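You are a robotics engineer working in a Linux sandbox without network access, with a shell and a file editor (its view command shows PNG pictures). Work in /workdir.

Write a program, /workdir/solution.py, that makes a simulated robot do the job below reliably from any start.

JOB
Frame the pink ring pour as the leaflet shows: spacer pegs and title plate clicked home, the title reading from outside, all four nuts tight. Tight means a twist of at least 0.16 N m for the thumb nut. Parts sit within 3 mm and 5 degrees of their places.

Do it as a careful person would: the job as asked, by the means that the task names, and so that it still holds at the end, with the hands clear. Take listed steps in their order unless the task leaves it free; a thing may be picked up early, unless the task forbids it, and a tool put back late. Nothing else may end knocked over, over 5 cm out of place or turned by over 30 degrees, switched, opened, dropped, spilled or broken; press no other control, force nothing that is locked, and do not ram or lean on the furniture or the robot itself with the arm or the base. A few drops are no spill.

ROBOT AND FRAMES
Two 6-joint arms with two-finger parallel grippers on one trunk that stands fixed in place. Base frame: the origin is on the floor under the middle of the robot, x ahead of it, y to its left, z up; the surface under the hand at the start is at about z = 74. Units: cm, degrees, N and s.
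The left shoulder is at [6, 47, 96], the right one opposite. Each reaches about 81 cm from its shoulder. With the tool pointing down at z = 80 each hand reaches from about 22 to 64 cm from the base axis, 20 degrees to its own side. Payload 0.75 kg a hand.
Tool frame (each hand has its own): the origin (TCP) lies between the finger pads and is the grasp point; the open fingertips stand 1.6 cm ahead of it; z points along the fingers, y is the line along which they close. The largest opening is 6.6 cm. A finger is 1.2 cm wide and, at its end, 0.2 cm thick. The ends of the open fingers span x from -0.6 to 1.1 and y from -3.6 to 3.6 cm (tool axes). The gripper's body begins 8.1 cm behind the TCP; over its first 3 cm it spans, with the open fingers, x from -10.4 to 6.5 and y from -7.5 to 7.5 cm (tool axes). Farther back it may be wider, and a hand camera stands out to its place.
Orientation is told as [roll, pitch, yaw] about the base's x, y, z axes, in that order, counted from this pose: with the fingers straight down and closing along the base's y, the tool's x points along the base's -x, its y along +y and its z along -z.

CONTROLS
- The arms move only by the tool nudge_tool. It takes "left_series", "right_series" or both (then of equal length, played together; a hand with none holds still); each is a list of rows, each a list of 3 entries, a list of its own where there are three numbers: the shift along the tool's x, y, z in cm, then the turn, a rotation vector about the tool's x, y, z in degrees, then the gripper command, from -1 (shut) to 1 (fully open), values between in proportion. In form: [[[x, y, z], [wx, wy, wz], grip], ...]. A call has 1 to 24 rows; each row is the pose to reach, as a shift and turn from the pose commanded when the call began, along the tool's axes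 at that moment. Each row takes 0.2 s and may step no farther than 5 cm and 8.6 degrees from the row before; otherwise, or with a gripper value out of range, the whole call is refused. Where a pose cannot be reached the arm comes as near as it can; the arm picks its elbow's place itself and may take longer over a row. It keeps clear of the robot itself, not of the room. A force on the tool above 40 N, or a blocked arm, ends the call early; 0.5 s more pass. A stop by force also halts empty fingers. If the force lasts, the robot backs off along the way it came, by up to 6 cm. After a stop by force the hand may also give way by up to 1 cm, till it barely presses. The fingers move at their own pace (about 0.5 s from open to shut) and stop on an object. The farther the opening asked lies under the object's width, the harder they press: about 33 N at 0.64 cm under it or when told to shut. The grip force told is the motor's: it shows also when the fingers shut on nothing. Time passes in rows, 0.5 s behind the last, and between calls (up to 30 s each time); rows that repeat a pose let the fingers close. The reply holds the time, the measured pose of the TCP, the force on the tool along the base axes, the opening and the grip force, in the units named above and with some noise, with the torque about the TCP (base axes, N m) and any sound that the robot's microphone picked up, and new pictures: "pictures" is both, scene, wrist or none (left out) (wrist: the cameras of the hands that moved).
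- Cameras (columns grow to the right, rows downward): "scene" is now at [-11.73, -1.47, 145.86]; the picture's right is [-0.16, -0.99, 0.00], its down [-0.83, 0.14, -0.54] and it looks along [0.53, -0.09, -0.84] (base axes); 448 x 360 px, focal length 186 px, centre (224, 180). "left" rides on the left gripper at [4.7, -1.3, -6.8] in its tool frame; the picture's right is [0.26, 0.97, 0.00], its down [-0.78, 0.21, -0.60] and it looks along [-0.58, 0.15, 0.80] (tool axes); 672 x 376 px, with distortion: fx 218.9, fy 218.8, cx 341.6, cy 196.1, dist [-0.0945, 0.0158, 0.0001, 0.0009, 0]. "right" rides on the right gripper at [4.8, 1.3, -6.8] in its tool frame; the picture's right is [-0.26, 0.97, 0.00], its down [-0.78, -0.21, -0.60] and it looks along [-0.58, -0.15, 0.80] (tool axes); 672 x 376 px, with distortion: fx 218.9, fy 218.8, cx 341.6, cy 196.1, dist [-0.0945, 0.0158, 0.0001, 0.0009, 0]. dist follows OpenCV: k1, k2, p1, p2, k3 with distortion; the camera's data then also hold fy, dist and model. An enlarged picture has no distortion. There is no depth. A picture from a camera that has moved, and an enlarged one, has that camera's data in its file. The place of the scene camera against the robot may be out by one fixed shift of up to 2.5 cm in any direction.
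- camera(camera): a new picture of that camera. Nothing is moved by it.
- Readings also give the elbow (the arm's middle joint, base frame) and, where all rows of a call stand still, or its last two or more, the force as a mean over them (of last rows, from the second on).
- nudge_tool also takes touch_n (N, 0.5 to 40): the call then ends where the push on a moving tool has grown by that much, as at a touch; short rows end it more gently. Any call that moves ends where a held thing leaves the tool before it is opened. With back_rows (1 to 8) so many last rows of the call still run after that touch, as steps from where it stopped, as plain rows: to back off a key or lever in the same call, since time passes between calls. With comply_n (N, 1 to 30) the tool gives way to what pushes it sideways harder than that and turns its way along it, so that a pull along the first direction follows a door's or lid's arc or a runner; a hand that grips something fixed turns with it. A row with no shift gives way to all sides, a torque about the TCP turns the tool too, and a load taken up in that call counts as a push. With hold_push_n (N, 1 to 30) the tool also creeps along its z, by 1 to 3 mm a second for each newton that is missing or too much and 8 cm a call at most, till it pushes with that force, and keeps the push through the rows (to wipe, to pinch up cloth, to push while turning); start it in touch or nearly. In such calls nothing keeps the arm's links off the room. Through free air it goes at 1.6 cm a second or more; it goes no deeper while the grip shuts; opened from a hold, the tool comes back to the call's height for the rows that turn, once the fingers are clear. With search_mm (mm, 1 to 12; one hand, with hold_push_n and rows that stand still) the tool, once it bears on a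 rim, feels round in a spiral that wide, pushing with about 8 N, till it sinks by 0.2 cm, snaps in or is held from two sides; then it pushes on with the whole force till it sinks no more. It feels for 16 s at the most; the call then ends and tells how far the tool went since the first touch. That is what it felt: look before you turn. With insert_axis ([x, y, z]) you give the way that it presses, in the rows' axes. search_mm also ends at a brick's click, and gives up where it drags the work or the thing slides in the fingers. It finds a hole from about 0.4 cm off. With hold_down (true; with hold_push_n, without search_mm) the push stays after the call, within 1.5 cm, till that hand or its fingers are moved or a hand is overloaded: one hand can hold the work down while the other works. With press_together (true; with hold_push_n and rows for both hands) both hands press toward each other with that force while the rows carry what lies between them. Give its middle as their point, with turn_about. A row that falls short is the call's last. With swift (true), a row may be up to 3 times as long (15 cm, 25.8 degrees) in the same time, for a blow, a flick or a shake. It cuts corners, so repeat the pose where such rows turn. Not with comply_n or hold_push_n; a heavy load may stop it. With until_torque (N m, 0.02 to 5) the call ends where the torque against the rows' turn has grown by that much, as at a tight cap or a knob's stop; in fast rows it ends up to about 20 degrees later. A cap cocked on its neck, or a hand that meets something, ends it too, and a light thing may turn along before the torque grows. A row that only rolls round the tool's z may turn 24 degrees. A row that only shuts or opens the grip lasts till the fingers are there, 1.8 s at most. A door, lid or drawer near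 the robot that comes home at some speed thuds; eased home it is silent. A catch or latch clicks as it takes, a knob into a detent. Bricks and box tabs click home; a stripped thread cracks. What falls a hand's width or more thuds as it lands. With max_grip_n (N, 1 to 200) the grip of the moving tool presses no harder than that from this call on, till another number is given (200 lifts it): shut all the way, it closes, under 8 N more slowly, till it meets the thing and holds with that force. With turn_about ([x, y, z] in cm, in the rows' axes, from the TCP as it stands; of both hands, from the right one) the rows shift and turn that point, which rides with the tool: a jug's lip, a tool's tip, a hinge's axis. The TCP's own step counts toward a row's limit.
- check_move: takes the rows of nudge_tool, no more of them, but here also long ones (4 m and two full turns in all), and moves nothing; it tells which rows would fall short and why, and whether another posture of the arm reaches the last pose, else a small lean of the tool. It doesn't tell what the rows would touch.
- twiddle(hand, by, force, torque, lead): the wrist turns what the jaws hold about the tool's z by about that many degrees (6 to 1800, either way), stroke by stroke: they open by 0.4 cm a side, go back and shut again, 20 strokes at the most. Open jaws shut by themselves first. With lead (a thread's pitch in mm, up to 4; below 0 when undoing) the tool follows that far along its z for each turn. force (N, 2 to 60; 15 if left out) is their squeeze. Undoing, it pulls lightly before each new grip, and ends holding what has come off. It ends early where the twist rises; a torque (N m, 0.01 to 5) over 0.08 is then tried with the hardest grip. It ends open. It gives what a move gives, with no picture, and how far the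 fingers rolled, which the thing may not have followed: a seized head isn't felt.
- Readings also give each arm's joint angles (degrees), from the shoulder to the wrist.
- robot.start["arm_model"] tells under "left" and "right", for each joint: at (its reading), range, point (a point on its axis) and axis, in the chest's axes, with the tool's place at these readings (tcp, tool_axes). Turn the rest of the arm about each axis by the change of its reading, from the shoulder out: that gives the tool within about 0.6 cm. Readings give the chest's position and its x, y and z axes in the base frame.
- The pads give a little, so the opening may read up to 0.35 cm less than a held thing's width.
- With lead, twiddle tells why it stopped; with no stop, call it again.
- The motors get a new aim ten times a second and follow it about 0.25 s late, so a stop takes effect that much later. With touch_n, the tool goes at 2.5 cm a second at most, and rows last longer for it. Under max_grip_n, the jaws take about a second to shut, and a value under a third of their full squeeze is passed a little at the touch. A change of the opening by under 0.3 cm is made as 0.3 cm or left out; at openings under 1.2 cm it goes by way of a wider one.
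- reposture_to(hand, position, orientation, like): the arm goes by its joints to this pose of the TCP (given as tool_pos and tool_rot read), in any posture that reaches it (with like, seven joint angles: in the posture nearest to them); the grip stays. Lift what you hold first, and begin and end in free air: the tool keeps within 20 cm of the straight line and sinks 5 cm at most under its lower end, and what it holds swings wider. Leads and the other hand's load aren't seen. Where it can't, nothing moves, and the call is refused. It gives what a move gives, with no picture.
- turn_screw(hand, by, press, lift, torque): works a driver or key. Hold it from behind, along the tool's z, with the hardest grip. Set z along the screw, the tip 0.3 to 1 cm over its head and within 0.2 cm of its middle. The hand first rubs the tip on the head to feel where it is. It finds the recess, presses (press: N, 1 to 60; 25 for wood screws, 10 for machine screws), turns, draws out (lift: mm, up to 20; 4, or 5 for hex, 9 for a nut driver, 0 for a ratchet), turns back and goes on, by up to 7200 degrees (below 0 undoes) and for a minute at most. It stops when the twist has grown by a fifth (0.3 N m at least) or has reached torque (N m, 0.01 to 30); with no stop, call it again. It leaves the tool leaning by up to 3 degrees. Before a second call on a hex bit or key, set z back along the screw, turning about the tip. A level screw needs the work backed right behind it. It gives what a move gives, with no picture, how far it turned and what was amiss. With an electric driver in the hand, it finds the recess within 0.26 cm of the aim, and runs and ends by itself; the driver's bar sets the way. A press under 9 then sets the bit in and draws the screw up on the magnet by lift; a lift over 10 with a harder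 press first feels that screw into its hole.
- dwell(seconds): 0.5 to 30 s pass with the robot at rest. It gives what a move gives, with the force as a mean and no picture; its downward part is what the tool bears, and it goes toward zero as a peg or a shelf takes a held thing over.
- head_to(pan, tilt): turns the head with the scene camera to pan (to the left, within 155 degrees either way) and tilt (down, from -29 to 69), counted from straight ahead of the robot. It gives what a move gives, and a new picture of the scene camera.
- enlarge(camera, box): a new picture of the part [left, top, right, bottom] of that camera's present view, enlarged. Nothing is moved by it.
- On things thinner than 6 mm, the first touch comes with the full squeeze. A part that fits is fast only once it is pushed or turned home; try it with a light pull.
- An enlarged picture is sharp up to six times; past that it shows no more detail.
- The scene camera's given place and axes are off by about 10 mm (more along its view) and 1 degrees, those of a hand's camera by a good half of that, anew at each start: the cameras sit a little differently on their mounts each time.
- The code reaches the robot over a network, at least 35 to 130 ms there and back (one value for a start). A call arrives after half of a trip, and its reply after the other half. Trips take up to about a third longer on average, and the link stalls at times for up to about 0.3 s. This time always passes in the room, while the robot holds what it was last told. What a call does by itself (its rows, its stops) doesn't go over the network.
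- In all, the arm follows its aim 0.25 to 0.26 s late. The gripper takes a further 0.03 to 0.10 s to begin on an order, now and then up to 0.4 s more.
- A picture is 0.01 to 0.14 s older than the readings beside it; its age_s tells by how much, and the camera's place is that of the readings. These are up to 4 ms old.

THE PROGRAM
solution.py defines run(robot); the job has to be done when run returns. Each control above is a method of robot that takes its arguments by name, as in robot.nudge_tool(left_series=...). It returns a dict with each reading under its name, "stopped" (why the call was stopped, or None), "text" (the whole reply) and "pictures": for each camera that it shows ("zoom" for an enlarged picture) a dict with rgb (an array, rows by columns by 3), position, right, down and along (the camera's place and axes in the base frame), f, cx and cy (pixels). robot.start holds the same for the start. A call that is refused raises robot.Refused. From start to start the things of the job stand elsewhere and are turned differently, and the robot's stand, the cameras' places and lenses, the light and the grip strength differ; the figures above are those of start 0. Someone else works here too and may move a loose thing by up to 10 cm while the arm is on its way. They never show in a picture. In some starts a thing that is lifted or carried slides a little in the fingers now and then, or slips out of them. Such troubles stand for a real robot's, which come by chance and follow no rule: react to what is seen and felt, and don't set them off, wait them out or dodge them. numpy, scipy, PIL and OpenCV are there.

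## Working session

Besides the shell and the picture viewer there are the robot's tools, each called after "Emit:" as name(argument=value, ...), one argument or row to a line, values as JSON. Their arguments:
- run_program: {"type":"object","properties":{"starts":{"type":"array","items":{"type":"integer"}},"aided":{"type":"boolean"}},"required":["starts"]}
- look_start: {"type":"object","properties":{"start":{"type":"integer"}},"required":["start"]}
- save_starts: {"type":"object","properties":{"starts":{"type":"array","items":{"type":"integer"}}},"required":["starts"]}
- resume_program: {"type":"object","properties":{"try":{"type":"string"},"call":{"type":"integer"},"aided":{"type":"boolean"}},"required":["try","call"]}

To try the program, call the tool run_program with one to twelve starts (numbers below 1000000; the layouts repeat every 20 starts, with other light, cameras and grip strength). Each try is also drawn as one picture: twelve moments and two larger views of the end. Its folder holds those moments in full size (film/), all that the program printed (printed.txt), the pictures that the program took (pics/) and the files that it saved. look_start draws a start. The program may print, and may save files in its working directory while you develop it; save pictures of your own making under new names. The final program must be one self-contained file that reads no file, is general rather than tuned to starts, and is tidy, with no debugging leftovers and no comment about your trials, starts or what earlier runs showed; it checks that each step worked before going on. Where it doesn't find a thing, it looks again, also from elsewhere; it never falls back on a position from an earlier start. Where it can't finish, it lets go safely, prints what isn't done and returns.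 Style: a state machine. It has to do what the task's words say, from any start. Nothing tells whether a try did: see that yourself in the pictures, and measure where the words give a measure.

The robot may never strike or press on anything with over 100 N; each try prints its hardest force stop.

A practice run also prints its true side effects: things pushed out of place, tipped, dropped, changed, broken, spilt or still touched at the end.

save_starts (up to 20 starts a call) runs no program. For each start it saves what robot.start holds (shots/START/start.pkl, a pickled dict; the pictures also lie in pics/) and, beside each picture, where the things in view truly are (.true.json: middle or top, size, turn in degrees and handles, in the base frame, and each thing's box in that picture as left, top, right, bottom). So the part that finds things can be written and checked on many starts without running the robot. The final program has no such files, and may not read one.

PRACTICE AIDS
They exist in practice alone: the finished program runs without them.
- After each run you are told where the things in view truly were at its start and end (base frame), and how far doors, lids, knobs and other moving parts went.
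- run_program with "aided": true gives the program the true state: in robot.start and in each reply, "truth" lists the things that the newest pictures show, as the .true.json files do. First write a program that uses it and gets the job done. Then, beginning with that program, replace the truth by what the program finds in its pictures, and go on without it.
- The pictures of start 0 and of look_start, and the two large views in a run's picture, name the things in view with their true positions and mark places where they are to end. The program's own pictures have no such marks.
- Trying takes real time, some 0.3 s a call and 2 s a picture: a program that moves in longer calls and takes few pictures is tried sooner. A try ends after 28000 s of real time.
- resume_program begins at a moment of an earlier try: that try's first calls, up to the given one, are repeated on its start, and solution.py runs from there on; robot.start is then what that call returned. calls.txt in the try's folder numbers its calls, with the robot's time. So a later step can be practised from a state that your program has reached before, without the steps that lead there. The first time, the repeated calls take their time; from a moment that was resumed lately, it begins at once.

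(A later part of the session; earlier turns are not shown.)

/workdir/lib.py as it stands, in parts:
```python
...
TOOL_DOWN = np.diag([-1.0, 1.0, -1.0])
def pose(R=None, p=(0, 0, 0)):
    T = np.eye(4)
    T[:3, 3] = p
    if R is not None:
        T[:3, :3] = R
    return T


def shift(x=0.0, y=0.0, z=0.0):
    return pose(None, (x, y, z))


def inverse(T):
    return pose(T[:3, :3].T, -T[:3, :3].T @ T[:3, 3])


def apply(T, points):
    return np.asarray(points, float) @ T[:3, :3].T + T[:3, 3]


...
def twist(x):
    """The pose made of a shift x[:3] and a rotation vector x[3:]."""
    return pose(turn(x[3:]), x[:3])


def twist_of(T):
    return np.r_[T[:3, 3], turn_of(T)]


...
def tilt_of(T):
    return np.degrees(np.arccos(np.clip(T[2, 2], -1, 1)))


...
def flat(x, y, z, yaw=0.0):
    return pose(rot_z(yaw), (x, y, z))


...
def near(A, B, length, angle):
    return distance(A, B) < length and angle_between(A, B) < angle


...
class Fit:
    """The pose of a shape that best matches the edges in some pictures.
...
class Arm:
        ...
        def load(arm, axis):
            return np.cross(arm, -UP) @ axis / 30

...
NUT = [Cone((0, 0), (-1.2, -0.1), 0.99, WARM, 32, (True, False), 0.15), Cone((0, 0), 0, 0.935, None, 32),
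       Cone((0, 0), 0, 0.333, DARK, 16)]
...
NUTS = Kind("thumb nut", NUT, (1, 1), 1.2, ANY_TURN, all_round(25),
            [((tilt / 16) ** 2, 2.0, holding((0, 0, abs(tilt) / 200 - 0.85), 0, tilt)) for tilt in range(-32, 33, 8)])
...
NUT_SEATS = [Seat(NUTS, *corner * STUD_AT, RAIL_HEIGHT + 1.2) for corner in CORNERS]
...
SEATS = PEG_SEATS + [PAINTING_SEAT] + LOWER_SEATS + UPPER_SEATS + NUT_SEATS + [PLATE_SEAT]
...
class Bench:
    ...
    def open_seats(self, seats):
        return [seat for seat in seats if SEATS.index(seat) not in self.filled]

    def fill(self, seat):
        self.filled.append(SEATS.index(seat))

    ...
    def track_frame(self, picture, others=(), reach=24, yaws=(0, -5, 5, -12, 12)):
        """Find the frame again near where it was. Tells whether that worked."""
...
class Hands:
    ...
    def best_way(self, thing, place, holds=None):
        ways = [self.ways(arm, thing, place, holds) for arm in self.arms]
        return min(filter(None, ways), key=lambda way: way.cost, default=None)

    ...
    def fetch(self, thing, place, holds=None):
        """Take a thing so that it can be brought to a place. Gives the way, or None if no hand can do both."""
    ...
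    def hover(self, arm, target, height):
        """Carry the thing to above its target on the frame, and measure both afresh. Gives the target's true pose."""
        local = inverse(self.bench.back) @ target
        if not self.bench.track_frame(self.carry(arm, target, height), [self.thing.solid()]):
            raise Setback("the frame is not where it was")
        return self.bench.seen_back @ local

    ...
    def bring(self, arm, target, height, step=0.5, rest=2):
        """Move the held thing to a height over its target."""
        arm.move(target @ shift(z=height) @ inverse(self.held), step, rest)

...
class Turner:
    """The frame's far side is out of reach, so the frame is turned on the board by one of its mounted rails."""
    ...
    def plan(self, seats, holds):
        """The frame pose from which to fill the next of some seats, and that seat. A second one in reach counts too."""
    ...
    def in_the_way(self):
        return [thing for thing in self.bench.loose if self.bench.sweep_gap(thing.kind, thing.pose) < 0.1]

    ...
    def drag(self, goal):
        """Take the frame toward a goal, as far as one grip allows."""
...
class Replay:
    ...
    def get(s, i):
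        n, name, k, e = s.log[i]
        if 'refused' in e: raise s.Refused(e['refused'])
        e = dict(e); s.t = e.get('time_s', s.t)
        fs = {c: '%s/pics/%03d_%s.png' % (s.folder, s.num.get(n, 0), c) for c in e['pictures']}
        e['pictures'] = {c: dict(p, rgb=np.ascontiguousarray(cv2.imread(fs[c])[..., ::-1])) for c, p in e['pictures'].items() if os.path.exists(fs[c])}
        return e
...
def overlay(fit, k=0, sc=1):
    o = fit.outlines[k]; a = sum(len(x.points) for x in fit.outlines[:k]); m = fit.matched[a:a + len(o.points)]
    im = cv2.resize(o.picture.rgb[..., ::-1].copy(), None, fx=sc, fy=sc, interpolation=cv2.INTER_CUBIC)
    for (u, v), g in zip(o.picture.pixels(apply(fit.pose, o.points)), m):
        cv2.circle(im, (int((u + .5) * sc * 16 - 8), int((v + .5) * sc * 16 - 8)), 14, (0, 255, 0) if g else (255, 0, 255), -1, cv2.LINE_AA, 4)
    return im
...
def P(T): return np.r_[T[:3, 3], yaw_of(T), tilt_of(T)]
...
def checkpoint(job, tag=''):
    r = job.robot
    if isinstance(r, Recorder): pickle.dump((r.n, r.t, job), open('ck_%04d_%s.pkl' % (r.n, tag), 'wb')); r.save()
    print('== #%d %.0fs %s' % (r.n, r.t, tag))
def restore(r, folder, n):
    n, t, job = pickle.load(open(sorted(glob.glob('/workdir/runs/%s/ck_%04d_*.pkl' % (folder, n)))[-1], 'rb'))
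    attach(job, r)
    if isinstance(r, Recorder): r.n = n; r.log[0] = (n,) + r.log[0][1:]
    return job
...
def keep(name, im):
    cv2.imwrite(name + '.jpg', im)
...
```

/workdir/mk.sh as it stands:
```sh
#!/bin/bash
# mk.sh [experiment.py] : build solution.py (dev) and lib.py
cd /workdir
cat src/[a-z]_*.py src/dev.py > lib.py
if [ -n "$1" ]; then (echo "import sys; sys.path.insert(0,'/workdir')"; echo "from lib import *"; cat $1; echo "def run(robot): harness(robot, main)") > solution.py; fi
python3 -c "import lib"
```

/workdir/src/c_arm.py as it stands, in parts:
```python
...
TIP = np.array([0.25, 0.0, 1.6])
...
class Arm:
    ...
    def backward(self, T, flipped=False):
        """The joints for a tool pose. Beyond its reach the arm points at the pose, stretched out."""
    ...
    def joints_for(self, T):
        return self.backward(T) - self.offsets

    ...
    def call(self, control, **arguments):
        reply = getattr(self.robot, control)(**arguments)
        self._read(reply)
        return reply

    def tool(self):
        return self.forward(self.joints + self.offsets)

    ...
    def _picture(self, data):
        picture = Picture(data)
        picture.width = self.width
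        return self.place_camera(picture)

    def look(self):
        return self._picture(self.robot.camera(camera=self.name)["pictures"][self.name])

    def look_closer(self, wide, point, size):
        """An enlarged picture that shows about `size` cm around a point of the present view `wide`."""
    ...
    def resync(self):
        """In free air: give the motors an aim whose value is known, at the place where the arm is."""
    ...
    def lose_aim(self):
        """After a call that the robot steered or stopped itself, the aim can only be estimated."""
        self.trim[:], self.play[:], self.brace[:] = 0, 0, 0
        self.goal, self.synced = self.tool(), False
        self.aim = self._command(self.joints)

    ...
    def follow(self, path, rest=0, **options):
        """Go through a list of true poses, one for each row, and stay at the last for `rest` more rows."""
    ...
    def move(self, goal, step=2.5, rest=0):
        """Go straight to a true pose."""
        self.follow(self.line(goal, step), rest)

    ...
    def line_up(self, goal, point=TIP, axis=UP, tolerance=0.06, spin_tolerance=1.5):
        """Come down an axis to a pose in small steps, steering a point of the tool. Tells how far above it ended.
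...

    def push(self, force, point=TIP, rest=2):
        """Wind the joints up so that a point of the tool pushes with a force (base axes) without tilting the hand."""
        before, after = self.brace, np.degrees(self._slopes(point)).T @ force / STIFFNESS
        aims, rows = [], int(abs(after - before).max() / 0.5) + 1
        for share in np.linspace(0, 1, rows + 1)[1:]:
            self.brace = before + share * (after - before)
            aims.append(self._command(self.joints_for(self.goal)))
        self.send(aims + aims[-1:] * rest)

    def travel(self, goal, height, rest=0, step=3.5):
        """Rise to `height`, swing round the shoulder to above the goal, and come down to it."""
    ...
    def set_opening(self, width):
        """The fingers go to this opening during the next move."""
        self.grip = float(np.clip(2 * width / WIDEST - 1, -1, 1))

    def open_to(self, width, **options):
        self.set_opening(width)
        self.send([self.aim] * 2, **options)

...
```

```bash
cd /workdir; python3 -c "
from lib import *
log=pickle.load(open('runs/030_start8/log.pkl','rb'))
for n,name,k,e in log:
    if n>=466 and name in ('twiddle','nudge_tool'):
        print(n,name,{a:(v if not isinstance(v,list) else len(v)) for a,v in k.items()}); print(e['text'][:900]); print()
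"; tail -30 runs/030_start8/calls.txt; python3 -c "
import json
for t in json.load(open('/workdir/shots/8/pics/000_scene.true.json'))['things']: print(t)
"
```

```text
466 nudge_tool {'right_series': 3}
time_s: 679.3
left_tool_pos: [25.79, 47.67, 102.12]
left_tool_rot: [2.8, 0.2, -12.4]
left_contact_force: [0.3, -0.7, 0.1]
left_mean force: [0.34, 0.21, 0.28]
left_torque: [0.02, -0.04, -0.02]
left_width: 3.22
left_gripper_force: 0.1
left_joint angles: [0.8, -30.7, 0.0, 126.0, -2.8, 84.4, -11.3]
left_elbow: [-4.19, 47.1, 124.81]
right_tool_pos: [33.84, -9.25, 81.94]
right_tool_rot: [-0.5, -0.4, 58.8]
right_contact_force: [-1.8, -1.8, 1.4]
right_mean force: [-1.53, -1.92, 1.23]
right_torque: [0.09, -0.02, -0.07]
right_width: 1.89
right_gripper_force: 32.6
right_joint angles: [53.8, 33.1, 0.0, 89.1, -0.6, 57.4, -4.8]
right_elbow: [18.6, -29.8, 117.91]
right joints allow a turn about the tool's z of: [180.0, -170.0]
chest position: [0.01, -0.01, 96.01]
chest axes: [[1.0, 0.0, 0.0], [0.0, 1.0, 0.0], [0.0, 0.0, 1.0]]
head pan, tilt: [-0.1, 50.0]

467 nudge_tool {'right_series': 7}
time_s: 681.2
left_tool_pos: [25.79, 47.67, 102.12]
left_tool_rot: [2.8, 0.2, -12.4]
left_contact_force: [0.7, 0.1, -0.3]
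left_mean force: [-0.05, 0.03, 0.05]
left_torque: [-0.01, 0.0, -0.03]
left_width: 3.22
left_gripper_force: 0.1
left_joint angles: [0.8, -30.7, 0.0, 126.0, -2.8, 84.4, -11.3]
left_elbow: [-4.19, 47.1, 124.81]
right_tool_pos: [33.87, -9.18, 81.23]
right_tool_rot: [-0.6, -0.4, 58.9]
right_contact_force: [0.2, -1.3, 6.5]
right_mean force: [0.08, -1.44, 5.45]
right_torque: [-0.01, 0.26, -0.04]
right_width: 1.89
right_gripper_force: 33.3
right_joint angles: [53.8, 33.9, 0.0, 89.1, -0.6, 56.5, -4.8]
right_elbow: [18.81, -29.51, 117.59]
right joints allow a turn about the tool's z of: [180.0, -170.0]
chest position: [-0.0, -0.01, 96.01]
chest axes: [[1.0, 0.0, 0.0001], [0.0, 1.0, 0.0], [-0.0001, 0.0, 1.0]]
head pan, tilt: [-0.1, 50.0]

470 twiddle {'hand': 'right', 'by': 1800, 'lead': 1.0, 'torque': 0.22}
time_s: 744.0
left_tool_pos: [25.79, 47.68, 102.13]
left_tool_rot: [2.8, 0.1, -12.3]
left_contact_force: [-0.7, -0.3, 0.5]
left_mean force: [-0.07, 0.03, -0.12]
left_torque: [0.02, -0.03, -0.01]
left_width: 3.22
left_gripper_force: 0.0
left_joint angles: [0.8, -30.8, 0.0, 126.0, -2.8, 84.4, -11.3]
left_elbow: [-4.19, 47.1, 124.81]
right_tool_pos: [33.48, -9.42, 80.3]
right_tool_rot: [-0.5, -1.3, -120.6]
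right_contact_force: [-1.6, -0.6, 4.1]
right_mean force: [-2.43, -1.56, 3.52]
right_torque: [-0.05, 0.21, 0.17]
right_width: 2.51
right_gripper_force: 14.2
right_joint angles: [53.7, 35.2, 0.0, 88.8, 0.5, 57.3, 174.0]
right_elbow: [19.11, -29.11, 117.1]
chest position: [-0.0, -0.01, 96.01]
chest axes: [[1.0, 0.0, 0.0001], [0.0, 1.0, 0.0001], [-0.0001, -0.0001, 1.0]]
head pan, tilt: [-0.1, 50.0]
fingers rolled: 161.0
strokes: 3
stopped: the grip shut on nothing

473 twiddle {'hand': 'right', 'by': 1800, 'lead': 1.0, 'torque': 0.22}
time_s: 746.1
left_tool_pos: [25.79, 47.68, 102.13]
left_tool_rot: [2.8, 0.1, -12.3]
left_contact_force: [-0.2, 0.3, -0.2]
left_mean force: [0.26, 0.08, -0.07]
left_torque: [0.0, -0.02, 0.01]
left_width: 3.22
left_gripper_force: 0.2
left_joint angles: [0.8, -30.8, 0.0, 126.0, -2.8, 84.4, -11.3]
left_elbow: [-4.19, 47.1, 124.81]
right_tool_pos: [33.53, -9.44, 80.34]
right_tool_rot: [-1.0, -1.3, -120.5]
right_contact_force: [-5.3, -4.8, 1.9]
right_mean force: [-2.13, -2.35, 3.79]
right_torque: [0.15, 0.04, -0.04]
right_width: 2.32
right_gripper_force: 13.6
right_joint angles: [53.4, 35.2, 0.0, 88.8, 1.0, 57.3, 173.3]
right_elbow: [19.2, -29.19, 117.1]
chest position: [0.01, -0.01, 96.01]
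chest axes: [[1.0, 0.0, 0.0], [0.0, 1.0, 0.0], [0.0, 0.0, 1.0]]
head pan, tilt: [-0.1, 50.0]
fingers rolled: 0.0
strokes: 0
stopped: the jaws are shut, and hold nothing

476 twiddle {'hand': 'right', 'by': 1800, 'lead': 1.0, 'torque': 0.22}
time_s: 805.9
left_tool_pos: [25.79, 47.68, 102.13]
left_tool_rot: [2.8, 0.1, -12.3]
left_contact_force: [-0.3, -0.4, 0.1]
left_mean force: [0.28, 0.05, -0.09]
left_torque: [-0.01, 0.0, 0.02]
left_width: 3.22
left_gripper_force: 0.1
left_joint angles: [0.8, -30.8, 0.0, 126.0, -2.8, 84.4, -11.3]
left_elbow: [-4.19, 47.1, 124.81]
right_tool_pos: [33.84, -9.31, 80.36]
right_tool_rot: [-2.0, -2.2, -121.8]
right_contact_force: [-1.4, -1.9, 0.5]
right_mean force: [-0.39, -0.55, -0.09]
right_torque: [0.03, -0.1, -0.03]
right_width: 6.6
right_gripper_force: 0.2
right_joint angles: [52.8, 36.2, 0.0, 86.9, 2.1, 59.3, 173.5]
right_elbow: [19.61, -29.1, 116.69]
chest position: [0.01, -0.01, 96.01]
chest axes: [[1.0, 0.0, 0.0], [0.0, 1.0, 0.0], [0.0, 0.0, 1.0]]
head pan, tilt: [-0.1, 50.0]
fingers rolled: 161.0
strokes: 3

479 twiddle {'hand': 'right', 'by': 1800, 'lead': 1.0, 'torque': 0.22}
time_s: 873.9
left_tool_pos: [25.79, 47.68, 102.13]
left_tool_rot: [2.8, 0.1, -12.3]
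left_contact_force: [-0.3, -0.2, -0.1]
left_mean force: [-0.05, 0.01, -0.16]
left_torque: [0.0, 0.03, 0.0]
left_width: 3.22
left_gripper_force: 0.0
left_joint angles: [0.8, -30.8, 0.0, 126.0, -2.8, 84.4, -11.3]
left_elbow: [-4.19, 47.1, 124.81]
right_tool_pos: [33.99, -9.63, 78.75]
right_tool_rot: [1.9, 2.9, 52.2]
right_contact_force: [0.3, -1.4, 4.0]
right_mean force: [0.43, -1.33, 4.09]
right_torque: [0.0, 0.11, -0.05]
right_width: 4.12
right_gripper_force: 13.7
right_joint angles: [52.3, 38.0, 0.0, 87.1, 2.2, 57.8, -1.1]
right_elbow: [20.2, -28.68, 116.01]
chest position: [-0.0, -0.01, 96.01]
chest axes: [[1.0, 0.0, 0.0001], [0.0, 1.0, 0.0], [-0.0001, 0.0, 1.0]]
head pan, tilt: [-0.1, 50.0]
fingers rolled: 160.0
strokes: 2
stopped: the grip shut on nothing

452 659.6 s camera
453 659.6 s enlarge
454 661.5 s nudge_tool
455 662.7 s nudge_tool
456 663.9 s nudge_tool
457 665.0 s nudge_tool
458 666.1 s nudge_tool
459 667.1 s nudge_tool
460 672.5 s nudge_tool
461 675.4 s nudge_tool
462 675.4 s camera
463 675.5 s enlarge
464 677.0 s nudge_tool
465 678.1 s nudge_tool
466 679.3 s nudge_tool
467 681.2 s nudge_tool
468 681.3 s camera
469 681.3 s enlarge
470 744.0 s twiddle
471 744.0 s camera
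472 744.1 s enlarge
473 746.1 s twiddle
474 746.1 s camera
475 746.2 s enlarge
476 805.9 s twiddle
477 806.0 s camera
478 806.0 s enlarge
479 873.9 s twiddle
480 874.0 s camera
481 874.0 s enlarge
{'name': 'frame back', 'centre': [46.8, 4.0, 77.0], 'size': [22.0, 22.0, 4.9], 'yaw': -90.0, 'tilt': 0, 'foot_top_z': [74.6, 79.5], 'box': [208, 113, 255, 155]}
{'name': 'pink ring pour', 'centre': [49.7, 27.5, 77.9], 'size': [15.2, 15.2, 1.8], 'yaw': -90.0, 'tilt': 0, 'foot_top_z': [77.0, 78.8], 'box': [169, 110, 205, 137]}
{'name': 'drilled rail', 'centre': [48.8, -23.2, 76.0], 'size': [22.0, 2.4, 2.8], 'yaw': -180.0, 'tilt': 0, 'foot_top_z': [74.6, 77.4], 'box': [282, 121, 290, 156]}
{'name': 'plain rail', 'centre': [48.8, -12.0, 76.0], 'size': [22.0, 2.4, 2.8], 'yaw': -180.0, 'tilt': 0, 'foot_top_z': [74.6, 77.4], 'box': [260, 118, 267, 154]}
{'name': 'plain rail', 'centre': [48.8, -17.6, 76.0], 'size': [22.0, 2.4, 2.8], 'yaw': -180.0, 'tilt': 180, 'foot_top_z': [74.6, 77.4], 'box': [272, 117, 278, 153]}
{'name': 'plain rail', 'centre': [48.8, -28.8, 76.0], 'size': [22.0, 2.4, 2.8], 'yaw': -180.0, 'tilt': 180, 'foot_top_z': [74.6, 77.4], 'box': [293, 119, 302, 155]}
{'name': 'spacer peg', 'centre': [38.8, 40.3, 75.9], 'size': [2.6, 2.6, 2.6], 'yaw': 105.0, 'tilt': 0, 'foot_top_z': [74.6, 77.2]}
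{'name': 'spacer peg', 'centre': [29.3, 35.3, 75.9], 'size': [2.6, 2.6, 2.6], 'yaw': -41.0, 'tilt': 0, 'foot_top_z': [74.6, 77.2]}
{'name': 'spacer peg', 'centre': [33.0, 42.8, 75.3], 'size': [2.6, 2.6, 2.6], 'yaw': 115.0, 'tilt': 0, 'foot_top_z': [74.0, 76.6]}
{'name': 'spacer peg', 'centre': [32.2, 28.5, 75.9], 'size': [2.6, 2.6, 2.6], 'yaw': -66.0, 'tilt': 0, 'foot_top_z': [74.6, 77.2]}
{'name': 'thumb nut', 'centre': [31.4, -6.6, 75.2], 'size': [2.0, 2.0, 1.2], 'yaw': -82.0, 'tilt': 0, 'foot_top_z': [74.6, 75.8]}
{'name': 'thumb nut', 'centre': [40.1, -35.0, 74.9], 'size': [2.0, 2.0, 1.2], 'yaw': 0.0, 'tilt': 19, 'foot_top_z': [74.0, 75.8]}
{'name': 'thumb nut', 'centre': [30.7, -34.9, 74.9], 'size': [2.0, 2.0, 1.2], 'yaw': 126.0, 'tilt': 20, 'foot_top_z': [73.9, 75.9]}
{'name': 'thumb nut', 'centre': [29.5, -26.8, 75.2], 'size': [2.0, 2.0, 1.2], 'yaw': 148.0, 'tilt': 0, 'foot_top_z': [74.6, 75.8]}
{'name': 'title plate', 'centre': [31.3, 11.2, 75.1], 'size': [5.8, 1.6, 1.1], 'yaw': 88.0, 'tilt': 0, 'foot_top_z': [74.6, 75.7], 'box': [208, 156, 220, 161]}
{'name': 'framing work board', 'centre': [45.0, 4.0, 75.5], 'size': [76.0, 33.5, 3.0], 'yaw': -90.0, 'tilt': 0, 'foot_top_z': [74.0, 77.0], 'box': [151, 109, 310, 176]}
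```

```bash
cd /workdir; python3 - <<'E'
s=open('src/c_arm.py').read()
s=s.replace('''    def push(self, force, point=TIP, rest=2):''','''    def roll(self, angle, sink=0.0, pace=23.0, **options):
        """Turn the hand about its own axis while it sinks along it. Tells why it was stopped, if it was."""
        shares = np.linspace(0, 1, int(abs(angle) / pace) + 2)[1:]
        rows = [[[0, 0, sink * share], [0, 0, angle * share], self.grip] for share in shares.tolist()]
        self.call("nudge_tool", **{self.name + "_series": rows}, **options)
        change = twist([0, 0, sink, 0, 0, angle])
        self.aim, self.goal = self.aim @ change, self.goal @ change
        if self.stopped:
            self.lose_aim()
        return self.stopped

    def push(self, force, point=TIP, rest=2):''')
open('src/c_arm.py','w').write(s)
E
cat > x1.py <<'E'
def tr(job,a,S,tag):
    r=job.robot.camera(camera=a.name); p=a._picture(r['pictures'][a.name])
    ts=[t for t in r.get('truth',[]) if t['name']=='thumb nut' and np.hypot(*(np.array(t['centre'][:2])-S[:2,3]))<2.5]
    z=a.look_closer(p,S[:3,3],5.7); f=Fit([z],NUT,S@shift(z=job.hn),(.1,.1,.5,3,3,.1),(16,10,6,3,3)); keep(tag,overlay(f) if f.outlines else z.rgb[...,::-1])
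    print(tag,[(t['centre'],t['yaw'],t['tilt']) for t in ts],'fit',twist_of(inverse(S)@f.pose),f.quality,'tool',apply(inverse(S)@a.tool(),[0,0,1.6]),'F',a.force,'j6 %.0f w %.2f'%(a.joints[5],a.width))
    if f.quality>.6: job.hn=(inverse(S)@f.pose)[2,3]
    return r
def main(robot):
    job=restore(robot,'030_start8',463); b,h=job.bench,job.hands; S,a=job.S,job.a; job.hn=1.25
    h.line_up(a,S,1.25,(0,0,-1.2)); r=tr(job,a,S,'a0')
    print([(t['name'],t['centre'],t['tilt']) for t in r.get('truth',[]) if 'rail' in t['name'] or 'back' in t['name']])
    job.hn=.7
    h.bring(a,S,0.5,0.2); print(twist_of(inverse(S)@a.tool()@h.held),a.force); tr(job,a,S,'a1')
    checkpoint(job,'on')
    g=a.goal; a.follow([S@flat(0,0,-k*.004,-k*8)@inverse(S)@g for k in range(1,20)],rest=1); tr(job,a,S,'a2')
    def over(z,j6):
        T=S@pose(TOOL_DOWN,(0,0,z+.75)); return T@flat(0,0,0,a.side*(j6-a.joints_for(T)[5]))
    a.move(over(job.hn,a.joints[5]),.3); a.open_to(2.9); tr(job,a,S,'a3')
    for k in range(8):
        print(a.roll(-a.side*a.joints_for(a.goal)[5]-155)); a.move(over(job.hn,-155*a.side),.3,rest=1)
        a.open_to(0,max_grip_n=14); st=a.roll(310,310/3600,until_torque=0.1); print(st,robot.log[-1][3][a.name+'_torque']); tr(job,a,S,'b%d'%k)
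        a.open_to(2.9)
        if st: break
    checkpoint(job,'snug')
    a.roll(-a.side*a.joints_for(a.goal)[5]); a.move(over(job.hn,0),.3,rest=1); tr(job,a,S,'c0')
    a.call('twiddle',hand=a.name,by=120,lead=1.0,torque=0.22); a.lose_aim(); tr(job,a,S,'c1')
    a.move(shift(z=4)@a.goal,1); a.resync(); tr(job,a,S,'c2')
    checkpoint(job,'tight')
E
./mk.sh x1.py
```

```text
(no output)
```

Emit:
resume_program(
  try="030_start8",
  call=463,
  aided=true,
)

```text
start 8: the program ran to its end; ended at 785 s after 77 calls; force stops 0; side effects: none; picture: runs/031_start8/film.png
truly, at the start (base frame, cm): frame back middle [46.8, 4.0, 77.0], turned -90.0 degrees; pink ring pour middle [49.7, 27.5, 77.9], turned -90.0 degrees; drilled rail middle [48.8, -23.2, 76.0], turned -180.0 degrees; plain rail middle [48.8, -12.0, 76.0], turned -180.0 degrees; plain rail middle [48.8, -17.6, 76.0], turned -180.0 degrees; plain rail middle [48.8, -28.8, 76.0], turned -180.0 degrees; spacer peg middle [38.8, 40.3, 75.9], turned 105.0 degrees; spacer peg middle [29.3, 35.3, 75.9], turned -41.0 degrees; spacer peg middle [33.0, 42.8, 75.3], turned 115.0 degrees; spacer peg middle [32.2, 28.5, 75.9], turned -66.0 degrees; thumb nut middle [31.4, -6.6, 75.2], turned -82.0 degrees; thumb nut middle [40.1, -35.0, 74.9], turned 0.0 degrees; thumb nut middle [30.7, -34.9, 74.9], turned 126.0 degrees; thumb nut middle [29.5, -26.8, 75.2], turned 148.0 degrees; title plate middle [31.3, 11.2, 75.1], turned 88.0 degrees; framing work board middle [45.0, 4.0, 75.5], turned -90.0 degrees
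truly, at the end (base frame, cm): frame back middle [44.9, 0.2, 77.0], turned 95.0 degrees; pink ring pour middle [44.9, 0.3, 77.4], turned 95.0 degrees; drilled rail middle [54.7, 1.0, 77.1], turned 95.0 degrees; plain rail middle [35.1, -0.6, 77.1], turned 95.0 degrees; plain rail middle [44.0, 10.1, 77.1], turned -175.0 degrees; plain rail middle [45.9, -9.5, 77.2], turned -175.0 degrees; thumb nut middle [31.4, -6.6, 75.2], turned -82.0 degrees; thumb nut middle [36.0, -10.4, 79.1], turned 149.0 degrees; title plate middle [31.3, 11.2, 75.1], turned 88.0 degrees; framing work board middle [45.0, 4.0, 75.5], turned -90.0 degrees
```

```bash
cd /workdir; cat $(ls -d runs/* | tail -1)/out.txt
```

```text
a0 [([34.0, -9.9, 80.3], 173.0, 3)] fit [-0.02 -0.    1.02  0.13  0.88  0.  ] 0.7608695652173914 tool [ 0.01 -0.19  0.37] F [-0.4 -1.3  0.7] j6 -5 w 1.77
[('frame back', [43.8, 0.0, 77.0], 0), ('drilled rail', [53.7, 0.0, 77.1], 0), ('plain rail', [34.0, 0.1, 77.1], 0), ('plain rail', [43.8, 9.9, 77.1], 180), ('plain rail', [43.8, -9.7, 77.9], 172)]
[ 0.03 -0.13  0.54 -0.56 -0.01  0.15] [0.5 1.  0.8]
a1 [([34.0, -9.8, 79.8], 173.0, 3)] fit [ 0.   -0.14  0.49 -1.15 -0.4  -0.  ] 0.8695652173913043 tool [ 0.06 -0.34 -0.16] F [0.5 1.  0.8] j6 -5 w 1.77
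== #473 683s on
a2 [([34.0, -9.7, 79.7], 22.0, 0)] fit [0.07 0.01 0.41 0.75 0.5  0.  ] 0.9166666666666666 tool [-0.06  0.23 -0.27] F [ 3.4  4.2 -2.2] j6 142 w 1.77
a3 [([34.0, -9.7, 79.7], 23.0, 0)] fit [ 0.04 -0.    0.45  0.92 -0.44 -0.  ] 0.8157894736842105 tool [-0.17 -0.06 -0.29] F [ 2.4  3.  -2.3] j6 142 w 2.85
None
None [-0.08, 0.11, 0.06]
b0 [([33.8, -9.8, 79.6], 75.0, 0)] fit [0.21 0.14 0.38 0.28 0.86 0.  ] 0.8163265306122449 tool [ 0.15  0.21 -0.39] F [ 1.   1.3 -0.4] j6 155 w 1.91
None
None [0.09, -0.1, 0.07]
b1 [([33.8, -9.8, 79.5], 146.0, 0)] fit [ 0.21  0.14  0.38  0.22  1.34 -0.  ] 0.725 tool [ 0.28 -0.02 -0.25] F [-1.9 -1.4  0.3] j6 154 w 1.79
None
None [0.02, 0.06, 0.04]
b2 [([33.8, -9.8, 79.4], -166.0, 0)] fit [ 0.21  0.13  0.34 -0.38  1.38  0.  ] 0.6666666666666666 tool [ 0.28  0.03 -0.21] F [-0.2 -1.5  0.4] j6 155 w 1.79
None
None [-0.05, 0.09, 0.04]
b3 [([33.8, -9.8, 79.3], -120.0, 0)] fit [0.18 0.17 0.17 0.54 0.99 0.  ] 0.8205128205128205 tool [ 0.23  0.   -0.13] F [-0.7 -0.9 -0.1] j6 154 w 1.79
None
None [-0.02, -0.06, 0.1]
b4 [([33.8, -9.8, 79.2], -77.0, 0)] fit [0.21 0.12 0.03 0.38 0.96 0.  ] 0.8205128205128205 tool [ 0.27 -0.02 -0.21] F [-2.6 -4.3  0.7] j6 154 w 1.79
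None
None [-0.15, 0.07, 0.09]
b5 [([33.8, -9.8, 79.1], -30.0, 0)] fit [ 0.21  0.1  -0.04  0.39  0.6   0.  ] 0.8947368421052632 tool [ 0.32 -0.13 -0.52] F [0.2 1.  4.4] j6 155 w 1.79
None
    #526 775s nudge_tool: stopped in row 14 (right hand): the held thing left the tool; the commanded pose is now the measured one
stopped in row 14 (right hand): the held thing left the tool; the commanded pose is now the measured one [0.05, 0.01, 0.05]
b6 [([33.9, -10.4, 79.1], 145.0, 0)] fit [ 0.    0.   -0.04  0.    0.    0.  ] 0.0 tool [ 0.64 -0.47 -0.49] F [0.4 0.6 0. ] j6 140 w 0.00
== #529 776s snug
c0 [([35.4, -9.9, 79.1], 147.0, 0)] fit [-0.08  0.03 -0.1   1.64  1.98  0.  ] 0.25 tool [ 1.31 -0.09 -0.58] F [-8.4 -3.4 10.3] j6 0 w 2.83
    #534 783s twiddle: fingers rolled: 0.0 | strokes: 0 | stopped: the jaws are shut, and hold nothing
c1 [([35.5, -9.9, 79.1], 147.0, 0)] fit [ 0.    0.   -0.04  0.    0.    0.  ] 0.0 tool [ 0.25  0.17 -0.86] F [-0.4 -0.5  0.9] j6 0 w 0.00
c2 [([36.0, -10.4, 79.1], 149.0, 0)] fit [ 0.01  0.07 -0.05  1.18  0.66 -0.  ] 0.19736842105263158 tool [0.29 0.32 2.81] F [-0.5 -0.8 -2.4] j6 0 w 2.90
== #540 785s tight
```

```bash
cd /workdir; cat > x1.py <<'E'
def tr(job,a,S,tag):
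    r=job.robot.camera(camera=a.name); p=a._picture(r['pictures'][a.name])
    ts=[t for t in r.get('truth',[]) if t['name']=='thumb nut' and np.hypot(*(np.array(t['centre'][:2])-S[:2,3]))<2.5]
    fr=[(t['centre'],t['yaw']) for t in r.get('truth',[]) if t['name']=='frame back']
    z=a.look_closer(p,S[:3,3],5.7); keep(tag,z.rgb[...,::-1])
    print(tag,[(t['centre'],t['yaw'],t['tilt']) for t in ts],fr,'tool',apply(inverse(S)@a.tool(),[0,0,1.6]),'tilt %.1f'%(180-tilt_of(a.tool())),'F',a.force,'j',a.joints,'w %.2f'%a.width)
    return r
def over(a,S,z,j6):
    T=S@pose(TOOL_DOWN,(0,0,z+.75)); return T@flat(0,0,0,a.side*(j6-a.joints_for(T)[5]))
def main(robot):
    job=restore(robot,'031_start8',540); b,h=job.bench,job.hands; a=job.a; seat=SEATS[job.seat]; tu=Turner(h)
    h.thing=h.held=None; b.fill(seat); a.open_to(3,max_grip_n=200)
    a.move(shift(z=3)@a.goal,1,rest=3); print(b.track_frame(a.look(),reach=60),b.fit.quality,P(b.back))
    S=b.seen_back@seat.pose; a.move(over(a,S,2.2,0),1,rest=3); print(b.track_frame(a.look()),b.fit.quality,P(b.back)); S=b.seen_back@seat.pose
    print(a.line_up(over(a,S,0,0),(0,0,1.6))); tr(job,a,S,'a0')
    a.call('twiddle',hand=a.name,by=120,lead=1.0,torque=0.2); print(a.text[-300:]); a.lose_aim(); tr(job,a,S,'a1')
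    a.set_opening(3); a.move(shift(z=4)@a.goal,1); a.resync(); tr(job,a,S,'a2'); print(b.track_frame(a.look()),P(b.back))
    checkpoint(job,'n1')
    HOLDS=[(0,2.0,pose(TOOL_DOWN,(0,0,.75)))]
    back,seat=tu.plan(b.open_seats(NUT_SEATS),HOLDS); print(P(back),P(back@seat.pose),[t.kind.name for t in tu.in_the_way()])
    while not near(b.back,back,1.2,6): tu.drag(back); print(P(b.back))
    things=[t for t in b.loose if t.kind is NUTS]
    thing=min(things,key=lambda t:getattr(h.best_way(t,b.back@seat.pose,HOLDS),'cost',99))
    way=h.fetch(thing,b.back@seat.pose,HOLDS); a=way.arm; print(way.cost,P(thing.pose),h.fit.quality)
    S=h.hover(a,way.target,2.2); print('in hand',h.held[:3,3],tilt_of(h.held),h.fit.quality,b.fit.quality)
    job.S=S; job.seat=SEATS.index(seat); job.a=a
    checkpoint(job,'nuthover')
    h.line_up(a,S,1.25,(0,0,-1.2)); print(twist_of(inverse(S)@a.tool()@h.held)); tr(job,a,S,'b0')
    h.bring(a,S,0.55,0.2); print(twist_of(inverse(S)@a.tool()@h.held),a.force); tr(job,a,S,'b1')
    checkpoint(job,'nuton')
    for k in range(5):
        r=a.call('twiddle',hand=a.name,by=700,lead=1.0,torque=0.2); tr(job,a,S,'c%d'%k)
        if 'stopped' in r['text']: break
    a.lose_aim(); a.set_opening(3); a.move(shift(z=4)@a.goal,1); a.resync(); tr(job,a,S,'d'); print(b.track_frame(a.look()),P(b.back))
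    checkpoint(job,'n2')
E
./mk.sh x1.py
```

```text
(no output)
```

Emit:
resume_program(
  try="031_start8",
  call=540,
  aided=true,
)

```text
start 8: the program ran to its end; ended at 873 s after 24 calls; force stops 0; side effects: none; picture: runs/032_start8/film.png
truly, at the start (base frame, cm): frame back middle [46.8, 4.0, 77.0], turned -90.0 degrees; pink ring pour middle [49.7, 27.5, 77.9], turned -90.0 degrees; drilled rail middle [48.8, -23.2, 76.0], turned -180.0 degrees; plain rail middle [48.8, -12.0, 76.0], turned -180.0 degrees; plain rail middle [48.8, -17.6, 76.0], turned -180.0 degrees; plain rail middle [48.8, -28.8, 76.0], turned -180.0 degrees; spacer peg middle [38.8, 40.3, 75.9], turned 105.0 degrees; spacer peg middle [29.3, 35.3, 75.9], turned -41.0 degrees; spacer peg middle [33.0, 42.8, 75.3], turned 115.0 degrees; spacer peg middle [32.2, 28.5, 75.9], turned -66.0 degrees; thumb nut middle [31.4, -6.6, 75.2], turned -82.0 degrees; thumb nut middle [40.1, -35.0, 74.9], turned 0.0 degrees; thumb nut middle [30.7, -34.9, 74.9], turned 126.0 degrees; thumb nut middle [29.5, -26.8, 75.2], turned 148.0 degrees; title plate middle [31.3, 11.2, 75.1], turned 88.0 degrees; framing work board middle [45.0, 4.0, 75.5], turned -90.0 degrees
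truly, at the end (base frame, cm): frame back middle [45.3, 0.6, 77.0], turned 96.0 degrees; pink ring pour middle [45.3, 0.7, 77.4], turned 96.0 degrees; drilled rail middle [55.0, 1.6, 77.1], turned 96.0 degrees; plain rail middle [35.4, -0.3, 77.1], turned 96.0 degrees; plain rail middle [44.2, 10.4, 77.1], turned -175.0 degrees; plain rail middle [46.2, -9.2, 77.2], turned -175.0 degrees; thumb nut middle [31.4, -6.6, 75.2], turned -82.0 degrees; thumb nut middle [36.5, -10.1, 79.1], turned 133.0 degrees; thumb nut middle [30.7, -35.0, 74.9], turned 125.0 degrees; thumb nut middle [29.5, -26.8, 75.2], turned 148.0 degrees; title plate middle [31.3, 11.2, 75.1], turned 88.0 degrees; framing work board middle [45.0, 4.0, 75.5], turned -90.0 degrees; leaflet middle [77.2, 7.5, 87.3], turned -80.0 degrees
CRASH in harness
    try: main(r)
         ~~~~^^^
  File "solution.py", line 26, in main
    way=h.fetch(thing,b.back@seat.pose,HOLDS); a=way.arm; print(way.cost,P(thing.pose),h.fit.quality)
                                                 ^^^^^^^
AttributeError: 'NoneType' object has no attribute 'arm'
```

```bash
cd /workdir; cat $(ls -d runs/* | tail -1)/out.txt
```

```text
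True 0.6858736059479554 [  45.1    -0.11   75.65 -175.81    0.  ]
True 0.8489361702127659 [  44.89    0.08   75.65 -174.73    0.  ]
-0.22936161505370478
a0 [([36.0, -10.4, 79.1], 149.0, 0)] [([44.9, 0.2, 77.0], 95.0)] tool [ 0.02  0.   -1.08] tilt 0.5 F [-2.  -0.9  0.9] j [50.11 35.28 88.66  2.41 54.94 -0.17] w 2.90
    #557 871s twiddle: fingers rolled: 41.0 | strokes: 3
right_width: 6.6
right_gripper_force: 0.1
right_joint angles: [50.3, 35.6, 0.0, 88.2, 2.2, 54.3, 155.6]
right_elbow: [20.2, -29.8, 116.89]
chest position: [0.01, -0.01, 96.01]
chest axes: [[1.0, 0.0, 0.0], [0.0, 1.0, 0.0], [0.0, 0.0, 1.0]]
head pan, tilt: [-0.1, 50.0]
fingers rolled: 41.0
strokes: 3
a1 [([36.5, -10.1, 79.1], 132.0, 0)] [([45.3, 0.6, 77.0], 96.0)] tool [-0.17 -0.37 -1.11] tilt 1.1 F [0.9 1.5 2.3] j [ 50.35  35.52  88.28   2.18  54.36 155.59] w 6.60
a2 [([36.5, -10.1, 79.1], 133.0, 0)] [([45.3, 0.6, 77.0], 96.0)] tool [-0.06 -0.04  2.09] tilt 0.1 F [ 0.6  0.4 -3.3] j [ 50.28  32.43  86.81   1.87  60.06 155.75] w 2.99
True [  45.11    0.43   75.65 -174.06    0.  ]
== #564 873s n1
[  45.11    0.43   75.65 -174.06    0.  ] [  34.34    9.17   79.65 -174.06    0.  ] []
Traceback (most recent call last):
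  File "/workdir/lib.py", line 1563, in harness
    try: main(r)
         ~~~~^^^
  File "solution.py", line 26, in main
    way=h.fetch(thing,b.back@seat.pose,HOLDS); a=way.arm; print(way.cost,P(thing.pose),h.fit.quality)
                                                 ^^^^^^^
AttributeError: 'NoneType' object has no attribute 'arm'
```

```bash
cd /workdir; cat > x1.py <<'E'
def tr(job,a,S,tag,n=3):
    r=job.robot.camera(camera=a.name)
    ts=[t for t in r.get('truth',[]) if t['name']=='thumb nut' and np.hypot(*(np.array(t['centre'][:2])-S[:2,3]))<2.5]
    fr=[(t['centre'][:2],t['yaw']) for t in r.get('truth',[]) if t['name']=='frame back']
    tq=[job.robot.log[-2][3].get(a.name+'_torque',[0,0,0])[2],r.get(a.name+'_torque',[0,0,9])[2]]+[a.call('dwell',seconds=.5)[a.name+'_torque'][2] for k in range(n)]
    print(tag,[(t['centre'],t['yaw']) for t in ts],fr,'tip',apply(inverse(S)@a.tool(),[0,0,1.6]),'F',a.force,'j6 %.1f/%.1f'%(a.joints[5],a.backward(a.aim)[5]),'w %.2f'%a.width,'tq',np.array(tq))
    return r
def over(a,S,z,j6):
    T=S@pose(TOOL_DOWN,(0,0,z+.75)); return T@flat(0,0,0,a.side*(j6-a.joints_for(T)[5]))
def main(robot):
    job=restore(robot,'032_start8',564); b,h=job.bench,job.hands; a=job.a; seat=SEATS[job.seat]; tu=Turner(h)
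    S=b.seen_back@seat.pose; a.travel(over(a,S,2.2,0),0,rest=3); print(b.track_frame(a.look()),b.fit.quality,P(b.back)); S=b.seen_back@seat.pose
    a.move(over(a,S,1.2,0),.5,rest=2)
    print(a.line_up(over(a,S,0.1,0),(0,0,1.6))); tr(job,a,S,'a0')
    a.roll(-4,pace=2); tr(job,a,S,'free-',2); a.roll(4,pace=2); tr(job,a,S,'free+',2)
    a.open_to(0); tr(job,a,S,'shut',2)
    for d in (-.5,-.5,-1,-2,-4,-8,-8,-16,-30,-60): a.roll(d,pace=4); tr(job,a,S,'undo %g'%d,2)
    checkpoint(job,'undone')
    for k in range(3):
        st=a.roll(70,pace=3,until_torque=.08); tr(job,a,S,'until .08',2)
        if st: break
    for k in range(8):
        a.roll(3,pace=1.5); tr(job,a,S,'step 3',2)
    st=a.roll(-60,pace=6); tr(job,a,S,'undo',2)
    for k in range(2):
        st=a.roll(70,pace=3,until_torque=.2); tr(job,a,S,'until .2',2)
        if st: break
    a.roll(-150,pace=10); tr(job,a,S,'undo',0)
    a.open_to(3); a.roll(-a.joints[5]); a.open_to(0); a.roll(-150,pace=10); a.open_to(3); a.roll(-a.joints[5]); tr(job,a,S,'undone',0)
    for by in (30,120,400):
        a.call('twiddle',hand=a.name,by=by,lead=1.0,torque=0.2); a.lose_aim(); tr(job,a,S,'tw %d'%by,0)
    a.set_opening(3); a.move(shift(z=4)@a.goal,1); a.resync(); print(b.track_frame(a.look()),P(b.back))
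    checkpoint(job,'n1')
E
./mk.sh x1.py
```

```text
(no output)
```

Emit:
resume_program(
  try="032_start8",
  call=564,
  aided=true,
)

```text
start 8: the program ran to its end; ended at 1061 s after 129 calls; force stops 0; side effects: none; picture: runs/033_start8/film.png
truly, at the start (base frame, cm): frame back middle [46.8, 4.0, 77.0], turned -90.0 degrees; pink ring pour middle [49.7, 27.5, 77.9], turned -90.0 degrees; drilled rail middle [48.8, -23.2, 76.0], turned -180.0 degrees; plain rail middle [48.8, -12.0, 76.0], turned -180.0 degrees; plain rail middle [48.8, -17.6, 76.0], turned -180.0 degrees; plain rail middle [48.8, -28.8, 76.0], turned -180.0 degrees; spacer peg middle [38.8, 40.3, 75.9], turned 105.0 degrees; spacer peg middle [29.3, 35.3, 75.9], turned -41.0 degrees; spacer peg middle [33.0, 42.8, 75.3], turned 115.0 degrees; spacer peg middle [32.2, 28.5, 75.9], turned -66.0 degrees; thumb nut middle [31.4, -6.6, 75.2], turned -82.0 degrees; thumb nut middle [40.1, -35.0, 74.9], turned 0.0 degrees; thumb nut middle [30.7, -34.9, 74.9], turned 126.0 degrees; thumb nut middle [29.5, -26.8, 75.2], turned 148.0 degrees; title plate middle [31.3, 11.2, 75.1], turned 88.0 degrees; framing work board middle [45.0, 4.0, 75.5], turned -90.0 degrees
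truly, at the end (base frame, cm): frame back middle [45.2, 0.7, 77.0], turned 95.0 degrees; pink ring pour middle [45.3, 0.7, 77.4], turned 95.0 degrees; drilled rail middle [55.0, 1.6, 77.1], turned 95.0 degrees; plain rail middle [35.5, -0.1, 77.1], turned 95.0 degrees; plain rail middle [44.4, 10.5, 77.1], turned -175.0 degrees; plain rail middle [46.2, -9.0, 77.1], turned -175.0 degrees; thumb nut middle [31.4, -6.6, 75.2], turned -82.0 degrees; thumb nut middle [36.4, -9.9, 79.1], turned -112.0 degrees; title plate middle [31.3, 11.2, 75.1], turned 88.0 degrees; framing work board middle [45.0, 4.0, 75.5], turned -90.0 degrees; leaflet middle [77.2, 7.5, 87.3], turned -80.0 degrees
```

```bash
cd /workdir; cat $(ls -d runs/* | tail -1)/out.txt | grep -v dwell
```

```text
True 0.8681541582150102 [  45.16    0.46   75.65 -174.19    0.  ]
-0.13528738446784416
a0 [([36.5, -10.1, 79.1], 133.0)] [([45.3, 0.6], 96.0)] tip [-0.    0.01 -0.9 ] F [-2.  -1.8  0.9] j6 -0.2/0.4 w 2.99 tq [-0.02  9.    0.01 -0.01  0.01]
free- [([36.5, -10.1, 79.1], 133.0)] [([45.3, 0.6], 96.0)] tip [-0.12  0.03 -0.93] F [-1.  -1.2  1.3] j6 -3.5/-3.6 w 2.99 tq [-0.05  9.   -0.06 -0.08]
free+ [([36.5, -10.1, 79.1], 133.0)] [([45.3, 0.6], 96.0)] tip [-0.16  0.06 -0.96] F [0.1 0.7 1. ] j6 0.2/0.4 w 2.99 tq [0.06 9.   0.05 0.04]
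shut [([36.5, -10.1, 79.1], 133.0)] [([45.3, 0.6], 96.0)] tip [-0.11  0.   -0.97] F [-1.4 -0.7  2.1] j6 0.2/0.4 w 1.86 tq [0.09 9.   0.11 0.13]
undo -0.5 [([36.5, -10.1, 79.1], 133.0)] [([45.3, 0.6], 96.0)] tip [-0.11 -0.   -0.97] F [-0.9  0.4  2.2] j6 0.2/-0.1 w 1.86 tq [ 0.04  9.   -0.03 -0.03]
undo -0.5 [([36.5, -10.1, 79.1], 133.0)] [([45.3, 0.6], 96.0)] tip [-0.11 -0.   -0.97] F [-0.7  0.2  3. ] j6 -0.0/-0.6 w 1.86 tq [-0.12  9.   -0.1  -0.11]
undo -1 [([36.5, -10.1, 79.1], 133.0)] [([45.3, 0.6], 96.0)] tip [-0.11 -0.01 -0.97] F [-1.7 -0.6  0.8] j6 -1.0/-1.6 w 1.86 tq [-0.15  9.   -0.1  -0.14]
undo -2 [([36.5, -10.1, 79.1], 133.0)] [([45.3, 0.6], 96.0)] tip [-0.12 -0.02 -0.97] F [-0.3  1.1  3.3] j6 -3.1/-3.6 w 1.84 tq [-0.11  9.   -0.07 -0.08]
undo -4 [([36.5, -10.2, 79.1], 133.0)] [([45.3, 0.6], 96.0)] tip [-0.1   0.   -0.97] F [-3.4 -1.6  0.8] j6 -7.0/-7.6 w 1.82 tq [-0.1   9.   -0.01 -0.02]
undo -8 [([36.5, -10.2, 79.1], 133.0)] [([45.3, 0.6], 96.0)] tip [-0.12 -0.05 -0.98] F [-1.6 -0.5  0. ] j6 -14.9/-15.6 w 1.77 tq [-0.21  9.   -0.14 -0.12]
undo -8 [([36.5, -10.2, 79.1], 134.0)] [([45.3, 0.6], 96.0)] tip [-0.09 -0.03 -0.98] F [-2.8 -1.4  0. ] j6 -22.8/-23.6 w 1.79 tq [-0.41  9.   -0.22 -0.21]
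undo -16 [([36.5, -10.2, 79.1], 135.0)] [([45.3, 0.6], 96.0)] tip [-0.05 -0.   -0.98] F [-1.7 -0.3  2.2] j6 -39.4/-39.6 w 1.89 tq [-0.24  9.   -0.15 -0.09]
undo -30 [([36.5, -10.2, 79.1], 137.0)] [([45.3, 0.6], 96.0)] tip [-0.    0.06 -1.02] F [-3.2 -3.2  1.5] j6 -69.3/-69.6 w 1.77 tq [-0.42  9.   -0.23 -0.24]
undo -60 [([36.5, -10.2, 79.1], -161.0)] [([45.3, 0.6], 96.0)] tip [-0.02  0.1  -1.02] F [-0.9 -0.2  3.6] j6 -129.2/-129.6 w 1.77 tq [-0.09  9.   -0.11 -0.1 ]
== #631 938s undone
    #632 945s nudge_tool: stopped in row 15 (right hand): the torque grew by the amount asked; the commanded pose is now the measured one
until .08 [([36.5, -10.2, 79.1], 163.0)] [([45.3, 0.6], 96.0)] tip [-0.04  0.1  -1.02] F [-0.1  0.1  0.2] j6 -90.2/-90.1 w 1.75 tq [-0.18  9.   -0.13 -0.06]
step 3 [([36.5, -10.2, 79.1], 161.0)] [([45.3, 0.6], 96.0)] tip [-0.05  0.1  -1.03] F [ 0.3 -1.1  1.3] j6 -87.6/-87.1 w 1.75 tq [0.13 9.   0.11 0.06]
step 3 [([36.5, -10.2, 79.1], 159.0)] [([45.3, 0.6], 96.0)] tip [-0.04  0.1  -1.02] F [-2.4 -2.2 -2.8] j6 -85.1/-84.1 w 1.75 tq [0.2  9.   0.14 0.13]
step 3 [([36.5, -10.2, 79.1], 156.0)] [([45.3, 0.6], 96.0)] tip [-0.05  0.09 -1.03] F [-0.4 -1.2  0.5] j6 -81.7/-81.1 w 1.75 tq [0.18 9.   0.07 0.11]
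step 3 [([36.5, -10.2, 79.1], 154.0)] [([45.3, 0.6], 96.0)] tip [-0.03  0.09 -1.02] F [-2.2 -4.1 -2. ] j6 -79.2/-78.1 w 1.75 tq [0.25 9.   0.17 0.17]
step 3 [([36.5, -10.2, 79.1], 152.0)] [([45.3, 0.6], 96.0)] tip [-0.05  0.09 -1.03] F [-0.5 -0.4  0.7] j6 -76.0/-75.1 w 1.75 tq [0.28 9.   0.21 0.09]
step 3 [([36.5, -10.2, 79.1], 150.0)] [([45.3, 0.6], 96.0)] tip [-0.05  0.09 -1.03] F [-0.9 -2.4  0. ] j6 -72.9/-72.1 w 1.77 tq [0.35 9.   0.19 0.12]
step 3 [([36.5, -10.1, 79.1], 147.0)] [([45.3, 0.6], 96.0)] tip [-0.04  0.09 -1.03] F [-1.9 -2.6 -0.5] j6 -70.0/-69.1 w 1.77 tq [0.37 9.   0.18 0.17]
step 3 [([36.5, -10.1, 79.1], 145.0)] [([45.3, 0.6], 96.0)] tip [-0.05  0.1  -1.03] F [-1.  -2.1 -1.5] j6 -67.3/-66.1 w 1.77 tq [0.35 9.   0.18 0.22]
undo [([36.5, -10.1, 79.1], -162.0)] [([45.3, 0.6], 96.0)] tip [ 0.02  0.08 -1.03] F [0.3 1.8 1.7] j6 -126.0/-126.1 w 1.75 tq [-0.13  9.   -0.11 -0.15]
    #672 985s nudge_tool: stopped in row 18 (right hand): the torque grew by the amount asked; the commanded pose is now the measured one
until .2 [([36.5, -10.2, 79.1], 151.0)] [([45.3, 0.6], 96.0)] tip [-0.01  0.05 -1.03] F [-0.4  1.1  1.4] j6 -76.2/-76.0 w 1.75 tq [-0.14  9.   -0.11 -0.1 ]
    #676 990s nudge_tool: right hand out of reach, approached as far as the arm can: row 11 (row 11: joint 6 at its end (1 is at the shoulder); short by 0.2 cm and 4.0 degrees)
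undo [([36.5, -10.1, 79.1], -112.0)] [([45.3, 0.6], 96.0)] tip [-0.02  0.13 -1.01] F [0.9 1.6 4.5] j6 -174.8/134.0 w 1.75 tq [-0.1  9. ]
undone [([36.5, -10.1, 79.2], 42.0)] [([45.3, 0.6], 96.0)] tip [-0.1   0.01 -0.95] F [ 2.   1.9 -0.9] j6 -0.9/-51.2 w 2.94 tq [0.07 9.  ]
    #685 1007s twiddle: fingers rolled: 30.0 | strokes: 1
tw 30 [([36.5, -10.1, 79.1], 11.0)] [([45.3, 0.6], 96.0)] tip [-0.04 -0.03 -0.99] F [ 3.4  3.3 -1. ] j6 29.6/29.6 w 3.08 tq [0.01 9.  ]
    #687 1015s twiddle: fingers rolled: 120.0 | strokes: 2
tw 120 [([36.4, -10.1, 79.1], -110.0)] [([45.2, 0.6], 96.0)] tip [ 0.02  0.1  -1.04] F [ 0.2 -1.8 -0.6] j6 149.5/149.5 w 3.06 tq [0.03 9.  ]
    #689 1058s twiddle: fingers rolled: 0.0 | strokes: 0 | stopped: the grip shut on nothing
tw 400 [([36.5, -10.1, 79.1], -110.0)] [([45.3, 0.6], 96.0)] tip [ 0.32 -0.3  -1.08] F [-0.4  0.4  4.1] j6 170.6/170.6 w 2.92 tq [0.32 9.  ]
True [  45.18    0.53   75.65 -174.75    0.  ]
== #693 1061s n1
```

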